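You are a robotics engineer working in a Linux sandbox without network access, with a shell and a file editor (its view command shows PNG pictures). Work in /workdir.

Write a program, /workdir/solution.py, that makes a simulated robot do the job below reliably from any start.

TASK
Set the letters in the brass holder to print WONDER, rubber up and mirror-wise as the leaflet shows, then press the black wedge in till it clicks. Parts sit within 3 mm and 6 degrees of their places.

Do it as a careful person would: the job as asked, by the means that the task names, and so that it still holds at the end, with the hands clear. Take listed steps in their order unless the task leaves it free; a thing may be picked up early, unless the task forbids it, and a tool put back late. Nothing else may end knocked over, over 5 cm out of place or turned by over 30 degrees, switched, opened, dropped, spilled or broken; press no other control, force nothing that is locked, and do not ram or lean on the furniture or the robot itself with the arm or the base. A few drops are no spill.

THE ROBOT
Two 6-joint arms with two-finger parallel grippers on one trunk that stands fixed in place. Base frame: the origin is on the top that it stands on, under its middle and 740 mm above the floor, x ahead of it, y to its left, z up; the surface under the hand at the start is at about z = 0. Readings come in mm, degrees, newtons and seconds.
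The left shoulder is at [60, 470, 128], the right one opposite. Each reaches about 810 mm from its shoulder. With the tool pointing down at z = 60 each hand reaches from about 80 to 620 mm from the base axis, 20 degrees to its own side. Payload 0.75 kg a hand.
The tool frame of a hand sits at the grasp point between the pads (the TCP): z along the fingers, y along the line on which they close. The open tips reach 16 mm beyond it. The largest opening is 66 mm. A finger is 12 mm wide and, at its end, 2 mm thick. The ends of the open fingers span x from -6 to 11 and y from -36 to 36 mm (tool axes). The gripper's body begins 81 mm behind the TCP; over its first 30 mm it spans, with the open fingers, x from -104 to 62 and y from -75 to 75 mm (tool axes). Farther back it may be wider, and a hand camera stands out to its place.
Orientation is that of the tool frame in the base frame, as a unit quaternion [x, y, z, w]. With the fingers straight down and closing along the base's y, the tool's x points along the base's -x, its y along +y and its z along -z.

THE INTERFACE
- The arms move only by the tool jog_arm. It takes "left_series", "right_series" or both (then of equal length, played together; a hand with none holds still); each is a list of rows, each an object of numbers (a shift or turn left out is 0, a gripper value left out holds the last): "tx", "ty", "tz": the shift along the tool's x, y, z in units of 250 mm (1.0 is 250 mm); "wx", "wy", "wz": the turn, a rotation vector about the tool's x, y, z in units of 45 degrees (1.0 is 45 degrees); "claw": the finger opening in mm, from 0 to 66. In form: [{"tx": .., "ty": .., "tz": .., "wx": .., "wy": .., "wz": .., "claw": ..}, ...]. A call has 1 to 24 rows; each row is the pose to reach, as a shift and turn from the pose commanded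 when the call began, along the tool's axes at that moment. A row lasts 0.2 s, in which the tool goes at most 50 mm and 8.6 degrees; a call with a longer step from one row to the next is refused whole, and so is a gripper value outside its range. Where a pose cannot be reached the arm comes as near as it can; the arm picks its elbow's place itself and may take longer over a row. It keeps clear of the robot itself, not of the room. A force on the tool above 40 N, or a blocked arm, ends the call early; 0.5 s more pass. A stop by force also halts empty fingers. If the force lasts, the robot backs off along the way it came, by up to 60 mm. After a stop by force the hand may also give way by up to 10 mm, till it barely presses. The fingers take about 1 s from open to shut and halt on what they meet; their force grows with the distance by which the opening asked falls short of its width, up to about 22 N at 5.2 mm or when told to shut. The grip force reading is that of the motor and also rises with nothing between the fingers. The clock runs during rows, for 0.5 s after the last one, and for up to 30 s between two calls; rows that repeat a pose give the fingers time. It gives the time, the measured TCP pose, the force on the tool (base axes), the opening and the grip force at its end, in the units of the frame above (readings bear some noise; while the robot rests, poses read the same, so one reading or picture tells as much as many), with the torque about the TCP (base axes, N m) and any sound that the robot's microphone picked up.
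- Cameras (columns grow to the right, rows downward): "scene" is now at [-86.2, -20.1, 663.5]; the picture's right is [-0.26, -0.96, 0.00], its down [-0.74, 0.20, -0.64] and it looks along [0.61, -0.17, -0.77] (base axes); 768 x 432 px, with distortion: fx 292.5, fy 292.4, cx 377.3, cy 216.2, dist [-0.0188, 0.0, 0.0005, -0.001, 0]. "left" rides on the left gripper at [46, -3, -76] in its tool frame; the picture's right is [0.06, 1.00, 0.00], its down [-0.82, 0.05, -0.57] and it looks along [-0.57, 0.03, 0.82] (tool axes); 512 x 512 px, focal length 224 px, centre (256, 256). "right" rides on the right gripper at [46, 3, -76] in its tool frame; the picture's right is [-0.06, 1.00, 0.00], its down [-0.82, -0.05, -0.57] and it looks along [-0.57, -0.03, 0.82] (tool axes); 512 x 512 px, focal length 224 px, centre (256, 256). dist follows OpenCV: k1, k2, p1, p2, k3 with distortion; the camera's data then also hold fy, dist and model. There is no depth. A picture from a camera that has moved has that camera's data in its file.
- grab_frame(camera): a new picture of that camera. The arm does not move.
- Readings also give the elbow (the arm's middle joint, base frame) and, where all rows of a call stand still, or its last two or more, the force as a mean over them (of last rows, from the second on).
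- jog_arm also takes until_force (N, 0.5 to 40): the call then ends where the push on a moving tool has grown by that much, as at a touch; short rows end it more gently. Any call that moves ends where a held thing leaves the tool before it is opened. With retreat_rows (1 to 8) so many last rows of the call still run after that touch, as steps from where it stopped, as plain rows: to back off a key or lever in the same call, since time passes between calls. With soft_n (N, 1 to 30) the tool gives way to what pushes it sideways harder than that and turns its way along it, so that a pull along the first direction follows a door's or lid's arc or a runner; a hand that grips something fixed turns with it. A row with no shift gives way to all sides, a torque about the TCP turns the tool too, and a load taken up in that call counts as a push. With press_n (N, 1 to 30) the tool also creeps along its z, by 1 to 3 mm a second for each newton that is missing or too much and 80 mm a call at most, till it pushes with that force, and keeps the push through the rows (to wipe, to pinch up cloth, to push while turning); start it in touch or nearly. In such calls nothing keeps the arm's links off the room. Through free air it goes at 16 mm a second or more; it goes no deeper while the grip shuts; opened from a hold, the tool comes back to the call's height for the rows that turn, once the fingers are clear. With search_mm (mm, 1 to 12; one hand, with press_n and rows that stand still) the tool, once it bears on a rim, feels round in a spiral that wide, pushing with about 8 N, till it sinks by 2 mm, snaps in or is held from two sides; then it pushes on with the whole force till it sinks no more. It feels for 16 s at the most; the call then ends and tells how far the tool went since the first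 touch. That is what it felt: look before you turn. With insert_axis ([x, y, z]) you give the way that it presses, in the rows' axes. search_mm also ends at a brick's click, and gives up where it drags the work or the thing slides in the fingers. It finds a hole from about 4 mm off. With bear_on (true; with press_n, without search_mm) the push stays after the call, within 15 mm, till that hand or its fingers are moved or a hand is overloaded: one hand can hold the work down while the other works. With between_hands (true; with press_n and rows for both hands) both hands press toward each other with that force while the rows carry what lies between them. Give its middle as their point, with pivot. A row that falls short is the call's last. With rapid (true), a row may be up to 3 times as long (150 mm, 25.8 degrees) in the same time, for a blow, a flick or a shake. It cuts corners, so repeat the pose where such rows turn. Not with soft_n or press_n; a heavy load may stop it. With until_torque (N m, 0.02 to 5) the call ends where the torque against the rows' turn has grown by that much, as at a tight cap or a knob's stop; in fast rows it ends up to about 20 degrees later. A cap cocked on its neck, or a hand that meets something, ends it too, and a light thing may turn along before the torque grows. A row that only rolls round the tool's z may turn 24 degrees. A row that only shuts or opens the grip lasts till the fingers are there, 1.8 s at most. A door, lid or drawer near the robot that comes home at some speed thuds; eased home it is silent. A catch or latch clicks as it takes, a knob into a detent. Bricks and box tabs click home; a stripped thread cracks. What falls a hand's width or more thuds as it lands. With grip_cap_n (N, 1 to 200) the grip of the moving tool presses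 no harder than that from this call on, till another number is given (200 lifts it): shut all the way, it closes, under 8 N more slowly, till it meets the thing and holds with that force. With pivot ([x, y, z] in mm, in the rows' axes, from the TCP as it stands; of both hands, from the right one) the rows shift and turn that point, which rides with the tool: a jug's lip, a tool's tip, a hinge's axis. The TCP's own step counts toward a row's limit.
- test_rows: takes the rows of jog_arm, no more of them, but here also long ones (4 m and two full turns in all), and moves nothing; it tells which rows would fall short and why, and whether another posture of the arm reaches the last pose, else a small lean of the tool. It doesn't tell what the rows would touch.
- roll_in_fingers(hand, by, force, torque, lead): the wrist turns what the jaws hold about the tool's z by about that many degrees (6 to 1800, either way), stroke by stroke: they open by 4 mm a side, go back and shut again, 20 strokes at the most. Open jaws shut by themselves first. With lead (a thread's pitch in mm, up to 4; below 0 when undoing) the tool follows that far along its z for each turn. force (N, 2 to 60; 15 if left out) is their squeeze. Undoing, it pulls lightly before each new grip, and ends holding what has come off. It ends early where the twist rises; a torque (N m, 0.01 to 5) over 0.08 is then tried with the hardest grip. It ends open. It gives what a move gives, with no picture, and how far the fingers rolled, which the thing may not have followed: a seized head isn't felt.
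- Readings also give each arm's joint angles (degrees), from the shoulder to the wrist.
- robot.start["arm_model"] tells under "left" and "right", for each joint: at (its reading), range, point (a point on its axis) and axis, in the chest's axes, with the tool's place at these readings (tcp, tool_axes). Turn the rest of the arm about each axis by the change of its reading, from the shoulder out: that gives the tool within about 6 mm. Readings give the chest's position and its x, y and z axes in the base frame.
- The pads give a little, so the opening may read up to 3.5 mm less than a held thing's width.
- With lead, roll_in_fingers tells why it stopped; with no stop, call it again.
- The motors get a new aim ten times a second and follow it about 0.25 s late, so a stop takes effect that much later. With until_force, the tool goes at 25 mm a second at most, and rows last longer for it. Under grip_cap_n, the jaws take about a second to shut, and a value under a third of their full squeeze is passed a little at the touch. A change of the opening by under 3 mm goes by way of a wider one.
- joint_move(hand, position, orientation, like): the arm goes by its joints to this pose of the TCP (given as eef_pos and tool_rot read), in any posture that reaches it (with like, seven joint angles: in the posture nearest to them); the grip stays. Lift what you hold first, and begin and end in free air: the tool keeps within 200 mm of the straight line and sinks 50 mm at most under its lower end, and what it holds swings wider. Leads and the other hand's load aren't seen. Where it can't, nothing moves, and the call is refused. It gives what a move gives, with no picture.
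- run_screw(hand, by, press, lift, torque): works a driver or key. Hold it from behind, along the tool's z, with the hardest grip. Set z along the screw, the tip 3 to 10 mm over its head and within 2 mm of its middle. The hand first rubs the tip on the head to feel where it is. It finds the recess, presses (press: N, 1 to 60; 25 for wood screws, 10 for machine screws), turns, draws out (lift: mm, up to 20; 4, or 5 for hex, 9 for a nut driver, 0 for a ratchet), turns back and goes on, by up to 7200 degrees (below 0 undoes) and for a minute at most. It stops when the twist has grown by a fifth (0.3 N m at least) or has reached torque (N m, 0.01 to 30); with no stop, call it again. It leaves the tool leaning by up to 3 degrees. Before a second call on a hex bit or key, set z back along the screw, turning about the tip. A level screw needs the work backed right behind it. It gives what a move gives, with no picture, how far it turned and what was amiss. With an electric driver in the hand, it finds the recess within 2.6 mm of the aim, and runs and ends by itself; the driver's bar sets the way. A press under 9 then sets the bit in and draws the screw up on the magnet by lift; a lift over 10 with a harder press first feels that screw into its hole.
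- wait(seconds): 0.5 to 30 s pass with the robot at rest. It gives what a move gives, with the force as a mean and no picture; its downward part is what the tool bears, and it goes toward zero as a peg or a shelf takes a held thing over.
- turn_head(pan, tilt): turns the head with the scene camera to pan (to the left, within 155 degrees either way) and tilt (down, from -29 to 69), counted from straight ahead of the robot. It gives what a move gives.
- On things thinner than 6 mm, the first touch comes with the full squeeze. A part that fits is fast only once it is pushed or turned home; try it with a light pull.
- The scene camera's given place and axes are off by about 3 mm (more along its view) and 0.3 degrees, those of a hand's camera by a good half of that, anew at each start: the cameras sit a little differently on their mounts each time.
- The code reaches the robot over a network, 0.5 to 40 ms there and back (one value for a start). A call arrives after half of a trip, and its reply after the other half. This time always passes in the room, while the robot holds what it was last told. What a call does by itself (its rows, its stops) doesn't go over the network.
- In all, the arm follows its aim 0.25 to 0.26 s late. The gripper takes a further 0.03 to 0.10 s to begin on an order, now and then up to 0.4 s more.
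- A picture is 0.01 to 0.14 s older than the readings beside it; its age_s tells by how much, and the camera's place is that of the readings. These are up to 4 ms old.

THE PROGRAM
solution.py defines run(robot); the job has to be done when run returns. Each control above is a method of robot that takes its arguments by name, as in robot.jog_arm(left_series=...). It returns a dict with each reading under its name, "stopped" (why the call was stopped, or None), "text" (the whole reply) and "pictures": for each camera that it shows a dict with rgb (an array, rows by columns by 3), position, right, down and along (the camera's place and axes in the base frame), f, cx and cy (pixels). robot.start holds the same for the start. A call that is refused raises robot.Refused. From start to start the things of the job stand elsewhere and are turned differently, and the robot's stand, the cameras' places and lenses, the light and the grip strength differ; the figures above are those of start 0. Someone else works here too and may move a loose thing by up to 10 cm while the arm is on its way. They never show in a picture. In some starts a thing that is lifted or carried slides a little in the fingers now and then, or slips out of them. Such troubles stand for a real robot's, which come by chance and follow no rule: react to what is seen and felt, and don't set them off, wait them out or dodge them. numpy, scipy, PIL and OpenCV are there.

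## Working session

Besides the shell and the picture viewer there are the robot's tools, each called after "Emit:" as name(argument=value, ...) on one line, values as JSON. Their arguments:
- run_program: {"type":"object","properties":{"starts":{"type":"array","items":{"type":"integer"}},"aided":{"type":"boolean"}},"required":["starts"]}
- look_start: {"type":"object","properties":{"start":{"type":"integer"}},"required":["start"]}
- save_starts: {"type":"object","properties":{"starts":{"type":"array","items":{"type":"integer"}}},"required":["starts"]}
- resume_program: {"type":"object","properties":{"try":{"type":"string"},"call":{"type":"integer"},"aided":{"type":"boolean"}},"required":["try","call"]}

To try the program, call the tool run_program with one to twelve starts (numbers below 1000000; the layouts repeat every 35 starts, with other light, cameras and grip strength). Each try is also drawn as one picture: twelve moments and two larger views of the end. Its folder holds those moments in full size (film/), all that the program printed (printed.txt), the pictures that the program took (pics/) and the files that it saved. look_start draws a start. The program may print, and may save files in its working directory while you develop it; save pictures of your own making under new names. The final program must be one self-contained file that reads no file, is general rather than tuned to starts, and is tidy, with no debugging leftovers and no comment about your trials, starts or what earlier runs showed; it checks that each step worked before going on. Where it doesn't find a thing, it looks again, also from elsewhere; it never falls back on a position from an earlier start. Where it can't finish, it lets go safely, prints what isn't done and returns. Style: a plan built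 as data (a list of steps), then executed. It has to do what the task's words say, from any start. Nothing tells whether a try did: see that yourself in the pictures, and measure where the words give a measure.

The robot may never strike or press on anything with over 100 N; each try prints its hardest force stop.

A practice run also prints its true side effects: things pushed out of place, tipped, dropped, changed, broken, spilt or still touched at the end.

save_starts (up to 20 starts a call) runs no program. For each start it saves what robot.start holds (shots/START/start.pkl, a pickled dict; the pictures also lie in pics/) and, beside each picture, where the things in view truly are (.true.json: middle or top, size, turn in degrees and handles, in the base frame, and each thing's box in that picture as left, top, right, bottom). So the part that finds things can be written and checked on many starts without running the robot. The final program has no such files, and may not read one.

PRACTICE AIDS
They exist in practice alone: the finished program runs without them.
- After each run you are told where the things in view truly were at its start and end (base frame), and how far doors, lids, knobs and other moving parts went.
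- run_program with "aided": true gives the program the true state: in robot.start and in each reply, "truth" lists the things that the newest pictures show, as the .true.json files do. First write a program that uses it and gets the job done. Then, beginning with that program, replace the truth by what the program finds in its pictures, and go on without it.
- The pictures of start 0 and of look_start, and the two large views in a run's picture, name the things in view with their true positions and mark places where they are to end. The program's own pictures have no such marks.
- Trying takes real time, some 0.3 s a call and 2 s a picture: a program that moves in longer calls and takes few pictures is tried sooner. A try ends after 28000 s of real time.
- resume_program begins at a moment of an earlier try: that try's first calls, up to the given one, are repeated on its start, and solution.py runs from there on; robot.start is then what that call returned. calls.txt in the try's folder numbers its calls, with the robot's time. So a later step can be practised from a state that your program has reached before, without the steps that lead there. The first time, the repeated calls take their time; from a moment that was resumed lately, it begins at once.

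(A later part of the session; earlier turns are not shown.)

```bash
cd /workdir && cat parts/p1* parts/p2*
```

```text
"""Set the rubber letters of WONDER into the brass holder and lock them with the wedge.

Lengths are in mm, angles in degrees, poses are 4 x 4 matrices in the base frame.  A piece's own
frame has its origin under its foot, z up and x along the line of type.  The holder's x points to
the end that takes the wedge, so a piece that is set has the holder's axes.
"""
import itertools
from collections import namedtuple

import cv2
import numpy as np
from scipy.ndimage import gaussian_filter1d
from scipy.spatial.transform import Rotation

# ------------------------------------------------------------------------------------- the things

WEDGE = "wedge"
ROW = ("R", "E", "D", "N", "O", "W", WEDGE)      # from the holder's plain end, as in the leaflet
LETTERS = ROW.index(WEDGE)
WIDTH = {"W": 27.0, "O": 21.6, "N": 19.7, "D": 18.0, "E": 14.9, "R": 16.2, "A": 23.0, "S": 13.6,
         WEDGE: 14.0}
TWO_WAY = ("O", "N", "S", WEDGE)                 # the same after half a turn
DEPTH = 22.0
WOOD_TOP, RUBBER_TOP, GLYPH_TOP = 26.8, 29.35, 31.0
WEDGE_TOP, WEDGE_TAPER, WEDGE_FOOT = 28.0, 8.0, 7.5
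HOLDER_LENGTH, HOLDER_WIDTH, RIM, FLOOR = 154.0, 39.1, 23.0, 11.0
CHANNEL_END, MARK = 66.7, 58.0                   # the dark mark on the floor is the wedge's place
GAP = 7.0                                        # between the row and a letter that is let down

GLYPH_ART = """
@GLYPHS@
"""
GLYPHS = {letter: np.array([[".-+#".index(c) / 3 for c in line.split()[i]]
                            for line in block.splitlines()], np.float32)
          for letters, block in zip(("WOND", "ERAS"), GLYPH_ART.strip().split("\n\n"))
          for i, letter in enumerate(letters)}


def row_end(count):
    """Where along the holder a closed-up row of so many pieces ends."""
    return -CHANNEL_END + sum(WIDTH[name] for name in ROW[:count])


def slot(name):
    """Where the middle of a piece belongs along the holder."""
    return row_end(ROW.index(name)) + WIDTH[name] / 2 + (name == WEDGE)


def most_slack(name):
    """How far a row that ends with this piece may stop short, and leave room for the next one."""
    return max(0.0, CHANNEL_END - row_end(ROW.index(name) + 2) - 2 * GAP)


class Trouble(Exception):
    """A step did not come out as it should."""


# ------------------------------------------------------------------------------------------ poses

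def pose(position=(0, 0, 0), rotation=None):
    matrix = np.eye(4)
    matrix[:3, 3] = position
    if rotation is not None:
        matrix[:3, :3] = rotation
    return matrix


def spin(vector):
    return Rotation.from_rotvec(vector, degrees=True).as_matrix()


def spin_of(rotation):
    return Rotation.from_matrix(rotation[:3, :3]).as_rotvec(degrees=True)


def shift(x=0.0, y=0.0, z=0.0):
    return pose((x, y, z))


def turn(x=0.0, y=0.0, z=0.0):
    return pose(rotation=spin((x, y, z)))


def upright(x, y, yaw, z=0.0):
    return shift(x, y, z) @ turn(z=yaw)


def inverse(matrix):
    return pose(-matrix[:3, :3].T @ matrix[:3, 3], matrix[:3, :3].T)


def carry(matrix, points):
    return np.asarray(points) @ matrix[:3, :3].T + matrix[:3, 3]


def yaw_of(matrix):
    return np.degrees(np.arctan2(matrix[1, 0], matrix[0, 0]))


def lean_of(matrix):
    return np.degrees(np.arccos(np.clip(matrix[2, 2], -1, 1)))


def righting(place, axis=2):
    """The least turn that brings a face of a block square to an axis: flat, for the vertical."""
    normal = place[:3, np.argmax(abs(place[axis, :3]))]
    sine = np.cross(normal * np.sign(normal[axis]), np.eye(3)[axis])
    return np.degrees(sine / np.sinc(np.arcsin(np.linalg.norm(sine)) / np.pi))


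def turned(place, vector, point):
    """A pose turned in the base frame about one of its own points."""
    pivot = pose(carry(place, point))
    return pivot @ turn(*vector) @ inverse(pivot) @ place


def angle_between(a, b):
    return np.linalg.norm(spin_of(inverse(a) @ b))


def nudges(place, xs, ys, yaws):
    """A pose shifted along its own level axes and turned about the vertical, in all these ways."""
    frame = upright(*place[:2, 3], yaw_of(place))
    grid = np.array(list(itertools.product(xs, ys, yaws)), float)
    moves = np.tile(np.eye(4), (len(grid), 1, 1))
    moves[:, :3, :3], moves[:, :2, 3] = spin(grid[:, 2:] * (0, 0, 1)), grid[:, :2]
    return frame @ moves @ inverse(frame) @ place


def wrap(angle, period=360):
    return (angle + period / 2) % period - period / 2


def apart(a, b):
    """Level distance between two poses."""
    return np.hypot(*(a[:2, 3] - b[:2, 3]))


def between(a, b, part):
    return pose(a[:3, 3] + part * (b[:3, 3] - a[:3, 3]),
                a[:3, :3] @ spin(part * spin_of(inverse(a) @ b)))


# ------------------------------------------------------------------------------------- kinematics

SIDE = {"left": 1, "right": -1}
SHOULDER = {hand: np.array([60.0, 470.0 * side, 128.0]) for hand, side in SIDE.items()}
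UPPER_ARM, FOREARM, HAND_LENGTH = np.array([59.55, 0.0, 300.0]), 300.0, 199.8
JOINT_RANGE = np.array([[-175, -104, 2, -175, -105, -175], [175, 70, 178, 175, 126, 175]])
FLANGE = np.array([[0.0, 0.0, 1.0], [0.0, 1.0, 0.0], [-1.0, 0.0, 0.0]])
DOWN = turn(y=180)                               # fingers down, the camera looking along +x
Chain = namedtuple("Chain", "tool axes points")


def forward(hand, joints):
    """The tool's pose, and each joint's axis and place.  Both arms count as the right one."""
    links = ((2, (0, 0, 0)), (1, UPPER_ARM), (1, (FOREARM, 0, 0)), (0, (0, 0, 0)),
             (1, (0, 0, 0)), (0, (HAND_LENGTH, 0, 0)))
    place, rotation, axes, points = SHOULDER[hand], np.eye(3), [], []
    for angle, (axis, link) in zip(np.subtract(joints, (0, 0, 90, 0, 0, 0)), links):
        axes.append(rotation[:, axis])
        points.append(place)
        rotation = rotation @ spin(np.eye(3)[axis] * angle)
        place = place + rotation @ link
    return Chain(pose(place, rotation @ FLANGE), np.array(axes), np.array(points))


def joints_for(hand, tool):
    """The joint angles for a tool pose; out of reach, those of the stretched arm."""
    wrist = tool[:3, 3] - HAND_LENGTH * tool[:3, 2] - SHOULDER[hand]
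    span, upper = np.linalg.norm(wrist), np.linalg.norm(UPPER_ARM)
    cosines = ((upper ** 2 + span ** 2 - FOREARM ** 2) / (2 * upper * span),
               (upper ** 2 + FOREARM ** 2 - span ** 2) / (2 * upper * FOREARM))
    at_shoulder, at_elbow = np.degrees(np.arccos(np.clip(cosines, -1, 1)))
    crook, swing, rise = np.degrees(np.arctan2((UPPER_ARM[0], wrist[1], wrist[2]),
                                               (UPPER_ARM[2], wrist[0], np.hypot(*wrist[:2]))))
    shoulder, elbow = 90 - rise - at_shoulder - crook, 180 - at_elbow + crook
    forearm = spin((0, 0, swing)) @ spin((0, shoulder + elbow - 90, 0))
    m = forearm.T @ tool[:3, :3] @ FLANGE.T
    wrist_joints = np.arctan2((m[1, 0], np.hypot(m[0, 1], m[0, 2]), m[0, 1]),
                              (-m[2, 0], m[0, 0], m[0, 2]))
    return np.r_[swing, shoulder, elbow, np.degrees(wrist_joints)]


# ----------------------------------------------------------------------------------------- vision

RED, YELLOW, DARK = range(3)                     # channels that set rubber, wood or brass, and
CHANNELS = np.array([[1, -1.4, 0.4], [0, 1, -1], [-1 / 3] * 3], np.float32)      # black apart
FINGER_OUTLINE = np.array([[15.3, 19.3, -20], [8.17, 0.48, 18.24], [-1.29, -0.22, 16.34],
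                           [-14.5, 3.45, -20]])
Fit = namedtuple("Fit", "pose share count across")   # of the edge points met; across: not along x


class Solid:
    """Stacked rectangles (width, depth, z) of one colour; an open end adjoins another solid."""

    def __init__(self, channel, rings, bottom=True, top=True, seam=None, x=0.0):
        self.channel, self.seam = channel, seam
        self.corners = np.array([(x + sx * w / 2, sy * d / 2, z) for w, d, z in rings
                                 for sx, sy in ((1, -1), (1, 1), (-1, 1), (-1, -1))])
        last = len(self.corners) - 4
        self.faces = [(r + i, r + (i + 1) % 4, r + 4 + (i + 1) % 4, r + 4 + i)
                      for r in range(0, last, 4) for i in range(4)]
        self.faces += [(3, 2, 1, 0)] * bottom + [tuple(range(last, last + 4))] * top
        a, b, c = (self.corners[[face[i] for face in self.faces]] for i in range(3))
        self.normals = np.cross(b - a, c - b)
        self.offsets = (self.normals * a).sum(1)

    def outline(self, eye):
        """The edges round the faces that an eye sees, all running the same way."""
        edges = {(face[i], face[(i + 1) % 4]) for i in range(4)
                 for face in itertools.compress(self.faces, self.normals @ eye > self.offsets)}
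        return [(self.corners[i], self.corners[j], self.channel) for i, j in sorted(edges)
                if (j, i) not in edges
                and not self.corners[i, 2] == self.corners[j, 2] == self.seam]


class Shape:
    def __init__(self, *solids):
        self.solids = solids
        self.corners = np.vstack([solid.corners for solid in solids])
        self.middle = (self.corners.min(0) + self.corners.max(0)) / 2

    def outline(self, eye):
        return [edge for solid in self.solids for edge in solid.outline(eye)]

    def resting(self, rotation, x, y, z=0.0):
        """Its pose when it rests at height z, turned so, with its middle over x, y."""
        middle, lowest = carry(rotation, self.middle), carry(rotation, self.corners)[:, 2].min()
        return shift(x - middle[0], y - middle[1], z - lowest) @ rotation


class FilledHolder(Shape):
    """The holder and the rubber of its letters.  Its end faces mirror the table and don't count."""

    def __init__(self, count, slack):
        length = row_end(count) + CHANNEL_END
        rings = [(length, DEPTH, FLOOR + z) for z in (WOOD_TOP, RUBBER_TOP)]
        rubber = Solid(RED, rings, x=slack + length / 2 - CHANNEL_END)
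        super().__init__(*HOLDER.solids, *[rubber] * (count > 0))

    def outline(self, eye):
        return [(a, b, channel) for a, b, channel in super().outline(eye)
                if a[0] != b[0] or min(a[2], b[2]) >= RIM]


class Fingers:
    """The outline of both fingers in the tool's frame."""
    middle = np.zeros(3)

    def __init__(self, opening):
        one = FINGER_OUTLINE + (0, opening / 2, 0)
        self.sides = one, one * (1, -1, 1)

    def outline(self, _eye):
        return [(a, b, DARK) for line in (self.sides[0], self.sides[1][::-1])
                for a, b in zip(line, line[1:])]


def stamp_shape(width):
    return Shape(Solid(YELLOW, [(width, DEPTH, 0), (width, DEPTH, WOOD_TOP)], top=False,
                       seam=WOOD_TOP),
                 Solid(RED, [(width, DEPTH, WOOD_TOP), (width, DEPTH, RUBBER_TOP)], bottom=False))


SHAPES = {letter: stamp_shape(WIDTH[letter]) for letter in GLYPHS}
SHAPES[WEDGE] = Shape(Solid(DARK, [(WEDGE_FOOT, DEPTH, 0), (WIDTH[WEDGE], DEPTH, WEDGE_TAPER),
                                   (WIDTH[WEDGE], DEPTH, WEDGE_TOP)]))
TOPS = {name: Shape(shape.solids[-1]) for name, shape in SHAPES.items()}
HOLDER = Shape(Solid(YELLOW, [(HOLDER_LENGTH, HOLDER_WIDTH, 1),
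                              (HOLDER_LENGTH, HOLDER_WIDTH, RIM)]))


def remap(image, pixels):
    grid = np.float32(pixels).reshape(len(pixels), -1, 2)
    values = cv2.remap(image, grid, None, cv2.INTER_LINEAR, borderMode=cv2.BORDER_REPLICATE)
    return values.reshape(pixels.shape[:-1] + image.shape[2:])


def likeness(a, b):
    a, b = a - a.mean(), b - b.mean()
    return float((a * b).sum() / (np.linalg.norm(a) * np.linalg.norm(b) + 1e-9))


def spread_of(place, tilt):
    """How far a guess at a resting piece may be off, about and along its own axes."""
    up = abs(place[2, :3])
    return np.r_[tilt + (6 - tilt) * up, 4 + up]


def camera_pose(picture):
    axes = np.array([picture["right"], picture["down"], picture["along"]]).T
    return pose(picture["position"], Rotation.from_matrix(axes).as_matrix())


class View:
    """A picture, balanced so that the table is a middle grey, and its camera's pose."""

    def __init__(self, picture, camera):
        self.camera = camera
        self.focal = np.array([picture["f"], picture.get("fy", picture["f"])])
        self.centre = np.array([picture["cx"], picture["cy"]]) - 0.5
        rgb = np.float32(picture["rgb"])
        if "dist" in picture:
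            lens = np.eye(3)
            lens[[0, 1], [0, 1]], lens[:2, 2] = self.focal, self.centre
            rgb = cv2.undistort(rgb, lens, np.array(picture["dist"], float))
        lit = rgb[::4, ::4].reshape(-1, 3)
        lit = lit[lit.min(1) > 0.55 * np.percentile(lit.min(1), 85)]
        tint = np.median(lit / lit.mean(1, keepdims=True), 0)
        self.rgb = np.float32(rgb * 140 / (tint * np.median(lit.mean(1))))
        self.channels = self.rgb @ CHANNELS.T
        soft = cv2.GaussianBlur(self.channels, (0, 0), 0.8)
        self.grey = -soft[..., DARK]
        self.redness = soft[..., RED] / (self.grey + 20)
        self.yellowness = soft[..., YELLOW] / (self.grey + 20)
        self.warmth = self.redness + 1.4 * self.yellowness
        self.tints = np.clip(np.dstack([self.redness, self.yellowness, 0.5 - self.grey / 280]), 0, 0.5)
        self.blind = np.ones(rgb.shape[:2], np.uint8)
        self.blind[5:-5, 5:-5] = 0

    def project(self, points):
        local = carry(inverse(self.camera), points)
        return self.focal * local[..., :2] / np.maximum(local[..., 2:], 5) + self.centre

    def drop(self, pixels, z):
        """The points at height z that these pixels show."""
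        flat = (np.asarray(pixels, float) - self.centre) / self.focal
        rays = np.concatenate([flat, np.ones_like(flat[..., :1])], -1) @ self.camera[:3, :3].T
        eye = self.camera[:3, 3]
        return eye + rays * (z - eye[2]) / np.minimum(rays[..., 2:], -1e-3)

    def cover(self, mask, points, margin=4):
        """Paint the outline of a convex thing into a mask."""
        hull = cv2.convexHull(np.int32(np.clip(self.project(points), -4000, 4000)))
        cv2.fillConvexPoly(mask, hull, 1)
        if margin:
            cv2.polylines(mask, [hull], True, 1, 2 * margin)
        return mask

    def hide_fingers(self, tool, opening):
        for side in Fingers(opening).sides:
            outer, tip, heel, inner = self.project(carry(tool, side))
            away = np.sign(outer[0] - tip[0]) * 600
            edge = np.int32([outer + (away, -70), outer, tip, heel, heel + 8 * (inner - heel),
                             outer + (away, 600)])
            cv2.fillPoly(self.blind, [edge], 1)
            cv2.polylines(self.blind, [edge], True, 1, 7)
        self.blind[470:] = 1

    def hidden(self, pixels, blind=None):
        blind = self.blind if blind is None else blind
        pixels = np.int32(np.clip(pixels + 0.5, 0, np.array(blind.shape[::-1]) - 1))
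        return blind[pixels[..., 1], pixels[..., 0]] > 0

    def sample(self, image, points):
        return remap(image, self.project(points))

    def edge_points(self, shape, place, blind, spacing=5):
        """Points along the outline in view: in the shape's frame, their direction and channel."""
        found = [np.zeros((0, 7))]
        for a, b, channel in shape.outline(carry(inverse(place), self.camera[:3, 3])):
            part = np.linspace(0, 1, 60)
            pixels = self.project(carry(place, a + np.outer(part, b - a)))
            run = np.r_[0, np.cumsum(np.minimum(np.hypot(*np.diff(pixels, axis=0).T), 30))]
            count = int((run[-1] - 4) / spacing)
            if count > 0:
                part = np.interp(2 + (np.arange(count) + 0.5) * (run[-1] - 4) / count, run, part)
                way = np.r_[(b - a) / np.linalg.norm(b - a), channel]
                found.append(np.c_[a + np.outer(part, b - a), np.tile(way, (count, 1))])
        found = np.vstack(found)
        found = found[~self.hidden(self.project(carry(place, found[:, :3])), blind)]
        return found[:, :3], found[:, 3:6], np.int32(found[:, 6])

    def find_edges(self, place, points, ways, channels, reach, on_brass):
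        """Seek each edge across its line, where its channel falls off toward the outside."""
        pixels = self.project(carry(place, points))
        along = self.project(carry(place, points + 0.1 * ways)) - pixels
        along /= np.linalg.norm(along, axis=1, keepdims=True) + 1e-9
        outward = along[:, ::-1] * (-1, 1)
        steps = np.arange(-reach - 2, reach + 2.01, 0.25)
        grid = (pixels[:, None, None] + steps[:, None, None] * outward[:, None, None]
                + np.arange(-2, 3)[:, None] * along[:, None, None])
        index = np.arange(len(points))
        profile = remap(self.channels, grid).mean(2)[index, :, channels]
        fall = -4 * gaussian_filter1d(profile, 2.4, axis=1, order=1)[:, 7:-7]
        if on_brass:
            fall[channels == YELLOW] = abs(fall[channels == YELLOW])
        steps, middle = steps[8:-8], fall[:, 1:-1]
        peaks = np.where((middle > fall[:, :-2]) & (middle >= fall[:, 2:]), middle, 0)
        best = np.argmax(peaks * np.exp(-0.5 * (steps / reach) ** 2), 1)
        a, b, c = (fall[index, best + i] for i in range(3))
        offset = steps[best] + 0.125 * (a - c) / np.minimum(a - 2 * b + c, -1e-6)
        clear = peaks[index, best] > np.where(channels == DARK, 7, 3)
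        return pixels + np.where(clear, offset, 0)[:, None] * outward, outward, clear

    def fit(self, shape, guess, spread, reaches=(6, 4, 3, 2, 2), blind=None, on_brass=False):
        """Lay a shape's outline on the picture's edges.

        spread tells how far the guess may be off: turns about, then shifts along its own axes.
        """
        def moved(change):
            rotation = spin(change[:3])
            return guess @ pose(shape.middle + change[3:] - rotation @ shape.middle, rotation)

        change, firmness = np.zeros(6), np.diag(np.power(spread, -2.0))
        for reach in reaches:
            points, ways, channels = self.edge_points(shape, moved(change), blind)
            if len(points) < 4:
                return Fit(guess, 0.0, 0, 0)
            edges, outward, clear = self.find_edges(moved(change), points, ways, channels, reach,
                                                    on_brass)

            def misses(change):
                return ((self.project(carry(moved(change), points)) - edges) * outward).sum(1)

            slopes = np.array([misses(change + 0.01 * step) - misses(change - 0.01 * step)
                               for step in np.eye(6)]).T / 0.02
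            for scale in (reach / 2, reach / 3, reach / 4):
                miss = misses(change)
                weighed = slopes.T * clear / (1 + (miss / scale) ** 2) ** 2 / (0.2 * reach) ** 2
                change = change - np.linalg.solve(weighed @ slopes + firmness,
                                                  weighed @ miss + firmness @ change)
        met = clear & (abs(misses(change)) < 1.0)
        return Fit(moved(change), met.mean(), met.sum(), met[abs(ways[:, 0]) < 0.5].sum())

    def best_outline(self, shape, places, blind=None, gap=2.5):
        """Of poses round the middle one, that with the colours most sharply inside: (score, pose)."""
        guess = places[len(places) // 2]
        points, ways, channels = self.edge_points(shape, guess, np.zeros_like(self.blind), 7)
        if not len(points):
            return 0.0, guess
        ends = np.einsum("nij,kpj->knpi", places[:, :3, :3], np.array([points, points + ways]))
        pixels, ahead = self.project(ends + places[:, None, :3, 3])
        outward = (ahead - pixels)[..., ::-1] * (-1, 1)
        outward *= gap / (np.linalg.norm(outward, axis=-1, keepdims=True) + 1e-9)
        seen = ~self.hidden(pixels, blind)
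        step = remap(self.tints, pixels - outward) - remap(self.tints, pixels + outward)
        step = step[:, np.arange(len(points)), channels]
        score = (step * seen).sum(1) / (seen.sum(1) + 0.15 * len(points))
        score *= 1 - np.linalg.norm(places[:, :3, 3] - guess[:3, 3], axis=1) / 400
        return score.max(), places[np.argmax(score)]

    def blobs(self, mask, least):
        """The pixels of each connected patch of a mask."""
        count, labels, stats, _ = cv2.connectedComponentsWithStats(np.uint8(mask))
        return [np.argwhere(labels[y:y + h, x:x + w] == i)[:, ::-1] + (x, y)
                for i, (x, y, w, h, area) in enumerate(stats) if i and area >= least]

    def things(self, where, least):
        """The patches of wood and rubber, and the black patches beside them."""
        brass = cv2.erode(np.uint8(self.yellowness > 0.5), np.ones((3, 3)))
        where = where & (cv2.dilate(brass, np.ones((9, 9))) == 0)
        warm, taken = self.blobs(where & (self.warmth > 0.25), least), np.zeros_like(self.blind)
        for pixels in warm:
            self.cover(taken, self.drop(pixels, 0), 3)
        return warm, self.blobs(where & (taken == 0) & (self.grey < 72), least)

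    def ground(self):
        """The point of the table behind each pixel."""
        return self.drop(np.moveaxis(np.indices(self.grey.shape)[::-1], 0, -1), 0)

    def shows(self, point, radius=0.0):
        """Whether what lies round a point is in the clear, and seen from steeply above."""
        ray = self.camera[:3, 3] - point
        around = point + radius * np.array([[1, 0, 0], [0, 1, 0], [-1, 0, 0], [0, -1, 0]])
        return np.hypot(*ray[:2]) < 1.1 * ray[2] and not self.hidden(self.project(around)).any()

    def face(self, place, width, z=GLYPH_TOP - 0.3):
        """The ink on a stamp's top, laid out like the glyphs."""
        ticks = (np.arange(14) - 6.5) / 16
        points = np.stack(np.broadcast_arrays(ticks * width, -ticks[:, None] * DEPTH, z), -1)
        return -self.sample(self.rgb, carry(place, points))[..., 0]

    def reads(self, letter, place):
        return likeness(self.face(place, WIDTH[letter]), GLYPHS[letter])

    def label(self, letter, place):
        """How much better index letters show on the y sides of a stamp than on its x sides."""
        eye, marks = carry(inverse(place), self.camera[:3, 3]), 0.0
        for axis, sign in ((1, 1), (0, -1)):
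            half = (WIDTH[letter], DEPTH)[axis] / 2
            slant = (abs(eye[axis]) - half) / np.linalg.norm(eye)
            if slant > 0.15:
                points = np.zeros((15, 15, 3))
                points[..., axis] = np.sign(eye[axis]) * half
                points[..., 1 - axis] = np.linspace(-5, 5, 15)
                points[..., 2] = np.linspace(9, 22, 15)[:, None]
                wood = self.sample(self.grey, carry(place, points))
                marks += sign * (wood.std(1).mean() / wood.mean() - 0.04)
        return marks

    def rubber_tops(self, z):
        """Guesses at the pose of each red top: (pose, extent along x, extent along y)."""
        red = cv2.morphologyEx(np.uint8(self.redness > 0.26), cv2.MORPH_CLOSE, np.ones((5, 5)))
        for pixels in self.blobs(red, 60):
            points = self.drop(pixels, z + RUBBER_TOP - 0.6)
            (x, y), (a, b), yaw = cv2.minAreaRect(np.float32(points[:, :2]))
            if 10 < min(a, b) and max(a, b) < 38 and self.hidden(pixels).mean() < 0.15:
                yield upright(x, y, yaw, z), a, b

    def read_stamp(self, top, a, b, tilt):
        """Which letter a red top shows: (letter, fit), or None."""
        guesses = []
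        for quarter, letter in itertools.product(range(4), GLYPHS):
            if quarter < 2 or letter not in TWO_WAY:
                place, (along, across) = top @ turn(z=90 * quarter), ((a, b), (b, a))[quarter % 2]
                misfit = abs(np.log(along / across * DEPTH / WIDTH[letter]))
                guesses.append((self.reads(letter, place) - misfit, letter, place))
        results = []
        for _, letter, place in sorted(guesses, key=lambda guess: -guess[0])[:4]:
            fit = self.fit(SHAPES[letter], place, spread_of(place, tilt), (4, 3, 2, 2))
            match = self.reads(letter, fit.pose)
            if match > 0.68 and fit.share > 0.55:
                hint = np.clip(self.label(letter, fit.pose), -0.05, 0.05) * (letter == "O")
                results.append((match + 0.2 * fit.share + hint, letter, fit))
        return max(results, key=lambda result: result[0])[1:] if results else None

    def make_out(self, name, point, rests, z, tilt):
        """The fit of a piece that rests in one of these ways near a point, or None."""
        shape, guesses, ticks = SHAPES[name], [], np.linspace(-7.5, 7.5, 11)
        for rest, yaw in itertools.product(rests, range(0, 360, 12)):
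            place = shape.resting(turn(z=yaw) @ rest, *point[:2], z)
            guesses.append(self.best_outline(shape, nudges(place, ticks, ticks, [0]), gap=2))
        fits = [self.fit(shape, place, spread_of(place, tilt), (4, 3, 2, 2))
                for _, place in sorted(guesses, key=lambda guess: -guess[0])[:4]]
        fit = max(fits, key=lambda fit: fit.share * np.sqrt(fit.count))
        return fit if fit.share > 0.7 and fit.count > 7 else None
```

```bash
cd /workdir && cat parts/p3* parts/p4*
```

```text
# ---------------------------------------------------------------------------------------- the arm

NEARLY = np.array([0.12, 0.7, 0.2, 0, 0, 0])


class Arm:
    """One arm.  Poses given to it are true ones; it allows for its joints' offsets and friction."""

    def __init__(self, robot, hand, sounds):
        self.robot, self.hand, self.sounds, self.reply = robot, hand, sounds, robot.start
        self.command = self.reading()
        self.mount = inverse(self.reading()) @ camera_pose(robot.start["pictures"][hand])
        self.mount_error = np.eye(4)
        self.offsets, self.doubt = np.zeros(6), np.eye(6) * 3.0 ** 2
        self.bias, self.adrift = np.zeros(6), True

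    def value(self, name):
        return self.reply[f"{self.hand}_{name}"]

    def reading(self):
        return pose(self.value("eef_pos"), Rotation.from_quat(self.value("tool_rot")).as_matrix())

    def axes(self, tool):
        return forward(self.hand, joints_for(self.hand, tool)).axes

    def to_true(self, tool, sign=1):
        return pose(tool[:3, 3], spin(sign * self.offsets @ self.axes(tool)) @ tool[:3, :3])

    def to_read(self, tool):
        near = self.to_true(tool, -1)
        return pose(tool[:3, 3], spin(-self.offsets @ self.axes(near)) @ tool[:3, :3])

    def tool(self):
        return self.to_true(self.reading())

    def learn(self, view, error, spread):
        """Refine the joints' offsets from the turn by which a view is off, and right the view."""
        axes = self.axes(view.reading).T
        self.doubt += np.eye(6) * 0.15 ** 2
        gain = self.doubt @ axes.T @ np.linalg.inv(axes @ self.doubt @ axes.T + spread)
        self.offsets = self.offsets + gain @ error
        self.doubt -= gain @ axes @ self.doubt
        before = view.tool
        self.place(view)
        return view.tool @ inverse(before)

    def tilt_doubt(self):
        axes = self.axes(self.reading()).T[:2]
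        return max(0.5, np.sqrt(np.trace(axes @ self.doubt @ axes.T) / 2))

    def place(self, view):
        view.tool = self.to_true(view.reading)
        view.camera = view.tool @ self.mount_error @ self.mount

    def look(self):
        picture = self.robot.grab_frame(camera=self.hand)["pictures"][self.hand]
        view = View(picture, np.eye(4))
        view.reading = camera_pose(picture) @ inverse(self.mount)
        self.place(view)
        view.hide_fingers(view.tool, self.value("grip_width"))
        return view

    def calibrate(self):
        """Find from the fingers' outline where the camera sits on the hand."""
        view, fingers = self.look(), Fingers(self.value("grip_width"))
        view.blind[:] = 0
        fits = [view.fit(fingers, view.tool @ shift(z=z), (0.05, 0.05, 0.05, 3, 3, 4),
                         (14, 10, 6, 6, 4, 3, 2, 2)) for z in (0, -3, 3)]
        fit = max(fits, key=lambda fit: fit.share)
        if fit.share > 0.7:
            self.mount_error = inverse(fit.pose) @ view.tool @ self.mount_error
        return fit.share > 0.7

    def rows(self, commands, claw=None):
        """The arguments that give commanded poses to the robot, one to a row."""
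        rows = []
        for change in inverse(self.command) @ commands:
            numbers = np.r_[change[:3, 3] / 250, spin_of(change) / 45]
            rows.append(dict(zip(("tx", "ty", "tz", "wx", "wy", "wz"), map(float, numbers))))
            if claw is not None:
                rows[-1]["claw"] = float(claw)
        return {f"{self.hand}_series": rows}

    def can_take(self, tool):
        """Whether the robot lets the hand come this close to the arm's own foot."""
        inward = (SHOULDER[self.hand] - carry(tool, [(0, 0, 0), (0, 0, -110)]))[:, :2]
        distance = np.linalg.norm(inward, axis=1)
        if distance.min() > 190:
            return True
        closer = shift(*5 * inward[0] / distance[0]) @ self.to_read(tool)
        return "no clear posture" not in self.robot.test_rows(**self.rows([closer]))["text"]

    def send(self, commands, claw=None, step=40):
        """Go through commanded poses in rows of at most this step; tells whether all were met."""
        stops = []
        for a, b in zip([self.command, *commands], commands):
            count = 1 + int(max(np.linalg.norm((b - a)[:3, 3]) / step, angle_between(a, b) / 7.6))
            stops += [between(a, b, (i + 1) / count) for i in range(count)]
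        for batch in np.array_split(stops, -(-len(stops) // 22)):
            self.reply = self.robot.jog_arm(**self.rows(batch, claw))
            self.command = batch[-1]
            self.sounds.append(str(self.reply.get("heard") or ""))
            if self.reply["stopped"]:
                self.command, self.adrift = self.reading(), True
                raise Trouble(self.reply["stopped"])
            if "out of reach" in self.reply["text"]:
                self.command, self.adrift = self.lead(self.joints(), 0), True
                return False
        return True

    def grip(self, opening):
        self.send([self.command] * 2, opening)

    def aim(self, goal, now):
        """The joint angles for a goal; a heavy joint that is nearly there stays where it is."""
        goal, free = self.to_read(goal), np.ones(6, bool)
        wanted, weight = joints_for(self.hand, goal), np.array([1, 1, 1, 0.7, 0.7, 2.0])
        for group in ([1], [0, 2]):
            free[group] = abs(wanted - now)[group] > NEARLY[group]
            wanted[~free] = now[~free]
            chain = forward(self.hand, wanted)
            levers = np.radians(np.cross(chain.axes, chain.tool[:3, 3] - chain.points))
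            miss = np.r_[goal[:3, 3] - chain.tool[:3, 3], spin_of(goal @ inverse(chain.tool))]
            wanted[free] += np.linalg.lstsq((np.c_[levers, chain.axes][free] * weight).T,
                                            miss * weight, rcond=None)[0]
        return wanted, np.sign(wanted - now) * (abs(wanted - now) > 0.1)

    def lead(self, joints, ways):
        """The command that takes the joints to these angles against their friction."""
        points = forward(self.hand, joints).points - SHOULDER[self.hand]
        elbow, wrist = points[[2, 4]] @ spin((0, 0, joints[0]))[:, 0]
        load = (0.8 * elbow + 1.5 * wrist) / 1000
        lag = ways * np.array([0.15, 1.15 * load, 0.35, 0.25, 0.1, 0.3]) + (0, -load, 0.15, 0, 0, 0)
        lag[[2, 4]] += np.array([-0.4, 0.4]) * lag[1] * np.clip(2 * load - 0.8, 0, 1)
        return forward(self.hand, joints + lag + self.bias).tool

    def joints(self):
        return joints_for(self.hand, self.reading())

    def glide(self, goal, *before):
        """Go to a goal through free air, and note how far the joints stay behind."""
        wanted, ways = self.aim(goal, self.joints())
        commands = [self.lead(*self.aim(tool, self.joints())) for tool in before]
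        commands += [self.lead(wanted, ways)] * 2 + [self.lead(wanted, 0)]
        if self.send(commands, step=12):
            self.bias += 0.5 * np.clip(wanted - self.joints(), -0.6, 0.6) * (1, 0, 1, 1, 1, 1)

    def settle(self, goal, within, tries):
        """Glide to a goal again and again till the tool is there; gives the distance left."""
        for _ in range(tries):
            off = inverse(goal) @ self.tool()
            if max(np.linalg.norm(off[:3, 3]), *abs(spin_of(off)) / (1.2, 1.2, 0.6)) < within:
                break
            self.glide(goal)
        return np.linalg.norm((goal - self.tool())[:3, 3])

    def push(self, *goals):
        """Go slowly through goals that may lie beyond what the tool meets."""
        commands, now = [], self.joints()
        for goal in goals:
            now, ways = self.aim(goal, now)
            commands.append(self.lead(now, ways))
        self.send(commands, step=2)

    def follow(self, tools, claw=None):
        """Sweep through poses that lie close together."""
        self.bias[:] = 0
        commands = [self.lead(joints_for(self.hand, self.to_read(tool)), 0) for tool in tools]
        if not self.send(commands, claw):
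            raise Trouble(f"the {self.hand} arm falls short")
        if self.adrift:                          # at first, or after a call cut short, the command is unknown
            self.reply = self.robot.joint_move(
                hand=self.hand, position=self.command[:3, 3].tolist(),
                orientation=Rotation.from_matrix(self.command[:3, :3]).as_quat().tolist(),
                like=self.value("joint angles"))
            self.adrift = False
# --------------------------------------------------------------------------------------- the room

BODY = np.array([[[-30, -75, -112], [30, 75, -81]], [[-106, -23, -135], [-30, 23, -81]],
                 [[30, -10, -90], [62, 10, -66]], [[-32, -32, -220], [32, 32, -112]]], float)
BODY += np.array([[-8], [8]])                    # boxes round the hand, with a margin
FIXED = np.array([(10, 0, z, 28) for z in range(0, 480, 30)]        # balls round the head's post
                 + [(*shoulder[:2], z, 62) for shoulder in SHOULDER.values() for z in (40, 110)]
                 + [(*shoulder[:2] + 82 * spin((0, 0, angle))[:2, 0], 3, 18)
                    for shoulder in SHOULDER.values() for angle in range(0, 360, 15)])
RIM_BALLS = np.array([(x, y, RIM - 5, 5) for x in range(-72, 73, 6) for y in (-15, 15)]
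                     + [(x, y, RIM - 5, 5) for x in (-72, 72) for y in (-8, 0, 8)], float)
LEAFLET_LEAN, LONGEST_SPAN = np.radians(36), 594.0
FINGERTIP = np.array([3.0, 0.0, 17.0])
TUMBLED = (turn(y=90), turn(x=90), turn(x=180))
GRASPS = sorted((abs(pitch) / 12 + abs(along) / 2 + abs(skew) * 0.6, pitch, along, skew)
                for pitch in (0, 12, -12, 24, -24, 34, -36, -48)
                for along in (0, 4, -4) for skew in (0, 15, -15, 30, -30))
TRAVEL_HEIGHT, LOOK_HEIGHT, LAST_LOOK = 100.0, 75.0, 26.0    # the last two: over a grasp
DETOUR = 5.0                                     # the cost of putting a piece down on the way
Setting = namedtuple("Setting", "cost facing entry end")     # entry and end: along the holder


def finger_boxes(opening):
    one = np.array([[[-4, 0, 6], [10, 5, 18]], [[-7, 0, -6], [13, 12, 6]],
                    [[-15, 0, -30], [16, 24, -6]], [[-20, 0, -81], [20, 40, -30]]], float)
    one[..., 1] += opening / 2
    return np.concatenate([one, np.sort(one * (1, -1, 1), axis=1)])


def to_wrist(hand, tool):
    return tool[:3, 3] - HAND_LENGTH * tool[:3, 2] - SHOULDER[hand]


def within_reach(hand, tool):
    """A pose drawn in toward the shoulder as far as the arm needs it."""
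    wrist = to_wrist(hand, tool)
    part = np.sqrt((LONGEST_SPAN - 4) ** 2 - wrist[2] ** 2) / np.hypot(*wrist[:2])
    return shift(*wrist[:2] * min(part - 1, 0)) @ tool


def lifted(hand, tool, height):
    """A pose higher up: plumb as far as the things on the table reach, then back along the tool."""
    plumb = np.clip(60 - tool[2, 3], 0, height)
    return within_reach(hand, shift(z=plumb) @ tool @ shift(z=(height - plumb) / tool[2, 2]))


def to_polar(hand, tool):
    """A pose as bearing and distance from the shoulder, height, heading and lean."""
    x, y, z = tool[:3, 3] - SHOULDER[hand]
    joints = joints_for(hand, tool)
    heading = np.degrees(np.arctan2(-tool[0, 1], tool[1, 1]))
    heading = joints[0] - joints[5] + wrap(heading - joints[0] + joints[5])
    lean = spin_of(inverse(turn(z=heading) @ DOWN) @ tool)
    return np.r_[np.degrees(np.arctan2(y, x)), np.hypot(x, y), z, heading, lean]


def sweep(hand, stops):
    """The poses of a sweep round the shoulder through polar stops."""
    tools = []
    for a, b in zip(stops, stops[1:]):
        length = np.linalg.norm((np.radians(b[0] - a[0]) * max(a[1], b[1]), *(b - a)[1:3]))
        count = 1 + int(max(length / 30, np.linalg.norm((b - a)[3:]) / 7))
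        for bearing, distance, z, heading, *lean in np.linspace(a, b, count + 1)[1:]:
            position = SHOULDER[hand] + spin((0, 0, bearing)) @ (distance, 0, z)
            tools.append(pose(position) @ turn(z=heading) @ DOWN @ turn(*lean))
    return tools


def sweeps(hand, start, goal):
    """Ways from one pose to another: the direct one, then ways over the open middle."""
    ends = to_polar(hand, start), to_polar(hand, goal)
    yield sweep(hand, ends)
    for z, turning in itertools.product((5, 100), (0, 1)):
        hubs = []
        for bearing, _, _, heading, *_ in ends:
            inward = np.clip(bearing, *sorted(-SIDE[hand] * np.array([20, 60])))
            hubs.append(np.r_[inward, 330, z, heading + turning * (inward - bearing), 0, 0, 0])
        yield sweep(hand, (ends[0], *hubs, ends[1]))


def pitch_of(tool):
    """How far a tool is turned from straight down about the line on which its fingers close."""
    return np.degrees(np.arctan2(tool[2, 0], -tool[2, 2]))


def grasp_width(name, hold):
    return np.ptp(SHAPES[name].corners @ hold[:3, 1])


def holds(name, piece):
    """The ways to take a piece from above, as (effort, the tool's pose in the piece's frame)."""
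    corners = carry(piece, SHAPES[name].corners)
    x, y, _ = carry(piece, SHAPES[name].middle)
    z = corners[:, 2].min() + np.clip(np.ptp(corners[:, 2]) - 6, 11, 22)
    for effort, pitch, along, skew in GRASPS:
        for axis, side in itertools.product(np.argsort(abs(piece[2, :3]))[:2], (90, -90)):
            heading = np.degrees(np.arctan2(piece[1, axis], piece[0, axis])) + side + skew
            tip = upright(x, y, heading, z) @ shift(x=along) @ turn(y=pitch) @ DOWN @ shift(z=6)
            yield effort, inverse(piece) @ tip @ pose(-FINGERTIP)


def gripped(name, hold):
    """A hold after the fingers have squared the piece up and centred it between them."""
    middle, piece = SHAPES[name].middle, inverse(hold)
    piece = turned(piece, righting(piece, axis=1), middle)
    return inverse(shift(y=-carry(piece, middle)[1]) @ piece)


class Room:
    """What is known of the things on the table."""

    def __init__(self, arms):
        self.arms = arms
        self.wall, self.leaflet = -590.0, upright(430, -200, 0)
        self.holder = None
        self.row = []            # the pieces that are set
        self.slack = 0.0         # how far they stand from the holder's plain end
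        self.pieces = {}         # the poses of the loose ones that have been told apart
        self.dropped = set()     # the pieces that may have tumbled
        self.stopovers = []      # the pieces that have been put down on the way
        self.failed = []         # the hands and tool poses that did not get at a piece
        self.spots = []          # where something small has been seen
        self.shades = []         # a raster over the table, what the head sees worst coming first

    def on_table(self, points):
        x, y = points[..., 0], points[..., 1]
        return ((carry(inverse(self.leaflet), points)[..., 0] < -4) & (np.hypot(x, y) > 72)
                & (x > -40) & (y > self.wall + 8) & (y < 235))

    def in_holder(self, point, margin=0.0):
        if self.holder is None:
            return False
< truncated lines 309-340 >
...mbda fit: fit.count, default=None)
        if fit is None or fit.share < 0.4:
            return False
        if self.holder is None:
            self.holder = upright(*fit.pose[:2, 3], yaw_of(fit.pose))
        swing = wrap(yaw_of(fit.pose) - yaw_of(self.holder), 180)
        if apart(fit.pose, self.holder) > 12 or abs(swing) > 8:
            self.holder = upright(*fit.pose[:2, 3], yaw_of(self.holder) + swing)
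        return True

    def survey(self, view):
        """Take stock from the head's picture; tells whether the holder is in it."""
        self.map_bounds(view)
        table = self.on_table(view.ground()) & (view.blind == 0)
        found = self.map_holder(view, table)
        for pixels in itertools.chain(*view.things(table & ~self.holder_mask(view, 1), 12)):
            points = view.drop(pixels, 16)
            if np.ptp(points, axis=0).max() < 70:
                self.spots = self.spots_beyond(points.mean(0), 12) + [points.mean(0)]
        raster = np.array(list(itertools.product((90, 200, 310, 420), range(-520, 200, 130), [16])))
        around = np.array(list(itertools.product(range(-60, 61, 10), range(-60, 61, 10), [0])))
        light = view.sample(view.grey, raster[:, None] + around).mean(1)
        self.shades = [point for point in raster[np.argsort(light)]
                       if self.on_table(point) and np.hypot(*(point - SHOULDER["right"])[:2]) > 90]
        return found

    def holder_mask(self, view, margin):
        """The pixels that show the holder and the row in it."""
        mask = np.zeros_like(view.blind)
        if self.holder is not None:
            view.cover(mask, carry(self.holder, HOLDER.corners), margin)
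            for name in self.row:
                view.cover(mask, carry(self.seat(name), SHAPES[name].corners), margin)
        return mask > 0

    def rest_height(self, point):
        return FLOOR if self.in_holder(point, -8) else 0.0

    def read(self, view, tilt):
        """The loose stamps that stand in a hand's picture, as (letter, fit), the nearest first."""
        found = []
        for z in (0.0, FLOOR):
            for top, a, b in view.rubber_tops(z):
                point = carry(top, (0, 0, RUBBER_TOP))
                if self.on_table(point) and self.rest_height(point) == z and view.shows(point):
                    found.append(view.read_stamp(top, a, b, tilt))
        return sorted((stamp for stamp in found if stamp and stamp[0] not in self.row),
                      key=lambda stamp: apart(stamp[1].pose, view.camera))

    def notice(self, view, tilt):
        """Note what a hand's picture shows, and strike out what has gone.

        Gives the patches of wood that are no standing stamp.
        """
        seen, known = {}, np.uint8(self.holder_mask(view, 6))
        for letter, fit in self.read(view, tilt):
            seen[letter] = fit.pose
            view.cover(known, carry(fit.pose, SHAPES[letter].corners))
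        warm, dark = view.things(self.on_table(view.ground()) & (known == 0) & (view.blind == 0), 90)
        warm = [view.drop(pixels, 14).mean(0) for pixels in warm]
        spots = list(warm)
        for pixels in dark:
            spot, rests = view.drop(pixels, 16).mean(0), [np.eye(4)]
            if WEDGE not in self.row and view.shows(spot, 16):
                rests += TUMBLED[:2] * (WEDGE in self.dropped)
                fit = view.make_out(WEDGE, spot, rests, 0, tilt)
                if fit:
                    seen[WEDGE] = fit.pose
                    spots.append(spot)
        self.spots = [spot for spot in self.spots if not view.shows(spot, 20)]
        self.spots += [spot for spot in spots if view.shows(spot, 20)]
        for name in list(self.pieces):
            point = self.middle(name)
            if view.shows(point, 20) and all(np.linalg.norm(point - spot) > 24 for spot in spots):
                self.forget(name)
        for name, place in seen.items():
            self.note(name, place)
        return warm

    def note(self, name, place):
        point = carry(place, SHAPES[name].middle)
        rotation = turn(*righting(place)) @ pose(rotation=place[:3, :3])
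        self.pieces[name] = SHAPES[name].resting(rotation, *point[:2], self.rest_height(point))

    def spots_beyond(self, point, distance):
        return [spot for spot in self.spots if np.hypot(*(spot - point)[:2]) > distance]

    def strangers(self):
        """The spots at which no known piece stands."""
        return [spot for spot in self.spots if not self.in_holder(spot, 6) and all(
            np.hypot(*(spot - self.middle(name))[:2]) > 26 for name in self.pieces)]

    def lose(self, name):
        """Count a piece among the unknown things again; it may have tumbled."""
        self.pieces.pop(name, None)
        self.dropped.add(name)

    def forget(self, name):
        self.spots = self.spots_beyond(self.middle(name), 20)
        del self.pieces[name]

    def balls(self, without=None, holder=True):
        """Balls (x, y, z, radius) round all that stands about."""
        balls = [FIXED] + [[(*spot, 16)] for spot in self.strangers()]
        balls += [[(*self.middle(name), 16)] for name in self.pieces if name != without]
        if holder and self.holder is not None:
            balls.append(np.c_[carry(self.holder, RIM_BALLS[:, :3]), RIM_BALLS[:, 3]])
            balls += [[(*carry(self.seat(name), (0, 0, 21)), 10)] for name in self.row]
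        return np.vstack(balls)

    def clearance(self, hand, tool, opening, balls):
        """How many mm a pose is from touching something or from the arm's limits."""
        joints = joints_for(hand, tool)
        limits = (LONGEST_SPAN - np.linalg.norm(to_wrist(hand, tool)), joints[4] - 14,
                  3 * np.min((joints - JOINT_RANGE[0], JOINT_RANGE[1] - joints)) - 24)
        crook = SHOULDER[hand][1] + 300 * np.prod(np.sin(np.radians(joints[:2])))
        boxes = np.concatenate([BODY, finger_boxes(opening)])
        local = carry(inverse(tool), balls[:, :3])[:, None]
        outside = np.maximum(np.maximum(boxes[:, 0] - local, local - boxes[:, 1]), 0)
        loose = (np.linalg.norm(outside, axis=-1) - balls[:, 3:]).min()
        corners = carry(tool, boxes[:, np.indices((2, 2, 2)).reshape(3, 8).T, range(3)])
        _, y, z = corners.reshape(-1, 3).T
        behind = carry(inverse(self.leaflet), corners)[..., 0].ravel()
        leaflet = z * np.sin(LEAFLET_LEAN) - behind * np.cos(LEAFLET_LEAN)
        other_job = np.minimum(np.maximum(235 - y, z - 60), np.maximum(275 - y, z - 145))
        return min(*limits, crook - self.wall - 42, loose, z.min(), y.min() - self.wall - 4,
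                   leaflet.min(), other_job.min())

    def strain(self, hand, tools, opening, balls, leeway=4):
        """What it costs to bring the tool to these poses; infinite where it does not fit."""
        least = np.inf
        for tool in tools:
            least = min(least, self.clearance(hand, tool, opening, balls))
            if least < -leeway:
                return np.inf
        if not all(map(self.arms[hand].can_take, tools)):
            return np.inf
        return max(0, 12 - least) / 8 + max(0, -least) * 2 + 0.5 * (hand == "left")

    def route(self, hand, start, goal, opening):
        """The poses of the first way to a goal that keeps clear of all things."""
        start, above = (lifted(hand, tool, max(0, TRAVEL_HEIGHT - tool[2, 3]))
                        for tool in (start, goal))
        balls, ways = self.balls(), []
        enough = min(12, *(self.clearance(hand, tool, opening, balls) for tool in (start, above)))
        for tools in sweeps(hand, start, above):
            least = min(self.clearance(hand, tool, opening, balls) for tool in tools)
            ways.append((least - 100 * (not all(map(self.arms[hand].can_take, tools))), tools))
            if ways[-1][0] > enough - 2:
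                break
        return [start, *max(ways, key=lambda way: way[0])[1], goal]

    def viewpoint(self, arm, point, distance, headings=range(0, 360, 30)):
        """A hand and a pose from which its camera has a point in the clear part of its picture."""
        balls, options, least, best = self.balls(), [], np.inf, None
        for hand, heading, pitch, aside in itertools.product(SIDE, headings, (0, 18, -18, -34),
                                                             (0, 60, -60)):
            tool = (pose(point) @ turn(z=heading) @ turn(y=pitch) @ DOWN
                    @ shift(0.09 * distance - 46, aside, 76 - distance))
            rolling = abs(joints_for(hand, tool)[5] - arm.joints()[5]) / 150
            effort = abs(pitch) / 12 + abs(aside) / 40 + (rolling if hand == arm.hand else 3)
            options.append((effort, hand, tool))
        for effort, hand, tool in sorted(options, key=lambda option: option[0]):
            if effort < least and (cost := effort + self.strain(hand, [tool], 60, balls)) < least:
                least, best = cost, (hand, tool)
        return best

    def table_strain(self, hand, name, piece, hold, leeway=4):
        tools = [piece @ hold, *(lifted(hand, piece @ hold, z) for z in (LAST_LOOK, LOOK_HEIGHT))]
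        return self.strain(hand, tools, grasp_width(name, hold) + 13, self.balls(name), leeway)

    def setting(self, hand, name, hold, leeway=0):
        """The best way to set a piece that is held so, if there is one.

        Where the plain end is hard to get at, the row stays short of it until later pieces push it.
        """
        if (abs(hold[1, 1]) < 0.99 or hold[2, 2] > -0.75
                or carry(hold, FINGERTIP)[2] < RIM - FLOOR + 1.5):
            return None
        balls, best = self.balls(without=name, holder=False), Setting(np.inf, None, 0, 0)
        most = min(most_slack(name), self.slack if self.row else np.inf)
        for slack, half in itertools.product(np.unique(np.minimum(range(0, 100, 15), most)),
                                             range(1 + (name in TWO_WAY))):
            end = slot(name) + slack
            entry = slot(name) + GAP + (self.slack if self.row else slack)
            if name == WEDGE:
                entry = end = slot(name) + self.slack / 2
            if slack / 25 < best.cost:
                tools = [self.holder @ upright(x, 0, 180 * half, FLOOR + z) @ hold
                         for x, z in ((end, 0), (entry, 0), (entry, 36))]
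                tools.append(lifted(hand, tools[0], 55))
                stretch = max(np.linalg.norm(to_wrist(hand, tool)) for tool in tools[:2]) - 545
                cost = (slack / 25 + max(0, stretch) / 10
                        + self.strain(hand, tools, DEPTH + 10, balls, leeway))
                if cost < best.cost:
                    best = Setting(cost, turn(z=180 * half), entry, end)
        return best if best.cost < np.inf else None

    def free_places(self, name):
        """Roomy places on the table, the handiest first."""
        balls = self.balls(without=name)
        places = np.array([(x, y, 16) for x in range(110, 450, 30) for y in range(-390, 160, 30)
                           if np.hypot(x - 60, abs(y) - 470) > 225])
        room = (np.linalg.norm(places[:, None] - balls[:, :3], axis=-1) - balls[:, 3]).min(1)
        room = np.minimum(room, -carry(inverse(self.leaflet), places)[:, 0] - 30)
        cost = np.linalg.norm(places - (280, -100, 16), axis=1) - 4 * np.minimum(room, 65)
        return places[np.argsort(cost)][room[np.argsort(cost)] > 28]

    def best_setters(self, name):
        """The few hands and holds that take and set a piece most easily, as (cost, hand, hold)."""
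        ways, least = [], np.inf
        for effort, hold in itertools.takewhile(lambda way: 2 * way[0] < least + 2.5,
                                                holds(name, np.eye(4))):
            for hand in SIDE:
                if setting := self.setting(hand, name, hold):
                    ways.append((2 * effort + setting.cost, hand, hold))
                    least = min(least, ways[-1][0])
        return sorted((way for way in ways if way[0] < least + 2.5), key=lambda way: way[0])

    def stopover(self, hand, name, hold, piece):
        """A pose on the table from which a piece that is held so is nearer to being set."""
        rests = [piece @ turn(*hold[:3, 1] * angle) for angle in (0, 90, -90)]
        rests = [pose(rotation=spin(righting(rest)) @ rest[:3, :3]) for rest in rests]
        rest = min(rests, key=lambda rest: lean_of(rest) + 1000 * (abs(pitch_of(rest @ hold)) > 62))
        pitch = pitch_of(rest @ hold)            # what the wrist can't turn, the piece tips back
        rest = rest @ turn(*hold[:3, 1] * (np.clip(pitch, -40, 36) - pitch))
        setters, least, best = self.best_setters(name) if lean_of(rest) < 45 else [], np.inf, None
        for x, y, _ in self.free_places(name):
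            for yaw in range(0, 360, 30):
                goal = SHAPES[name].resting(turn(z=yaw) @ rest, x, y)
                if (cost := self.table_strain(hand, name, goal, hold)) < least:
                    flat = turned(goal, righting(goal), (0, 0, 0))
                    onward = (way[0] - setters[0][0] + self.table_strain(way[1], name, flat, way[2])
                              for way in setters)
                    cost += min(*onward, 4 * DETOUR) if setters else 0
                    if cost < least:
                        least, best = cost, goal
            if least < 1.6:
                break
        return best

    def best_pick(self, name, piece):
        """The cheapest hand and hold to pick a piece up with, and whether they can set it."""
        least, best, setters = np.inf, None, self.best_setters(name)
        detour = DETOUR * (1 + self.stopovers.count(name)) + (setters[0][0] if setters else 0)
        for effort, hold in itertools.takewhile(lambda way: way[0] < least, holds(name, piece)):
            for hand in SIDE:
                cost = effort + 2 * DETOUR * sum(
                    hand == other and apart(piece @ hold, tool) < 20
                    and angle_between(piece @ hold, tool) < 8 for other, tool in self.failed)
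                if cost < least and (cost := cost + self.table_strain(hand, name, piece, hold)) < least:
                    onward = detour * (1 if lean_of(piece) < 45 else 2 - self.rights(piece, hold))
                    setting = lean_of(piece) < 45 and self.setting(hand, name, hold)
                    direct = bool(setting) and effort + setting.cost < onward
                    cost += effort + setting.cost if direct else onward
                    if cost < least:
                        least, best = cost, (hand, hold, direct)
        return best

    @staticmethod
    def rights(piece, hold):
        """Whether a quarter turn of the wrist brings a tumbled piece nearer to standing."""
        rests = (piece @ turn(*hold[:3, 1] * angle) for angle in (90, -90))
        return any(lean_of(rest) < lean_of(piece) - 45 and abs(pitch_of(rest @ hold)) < 57
                   for rest in rests)
```

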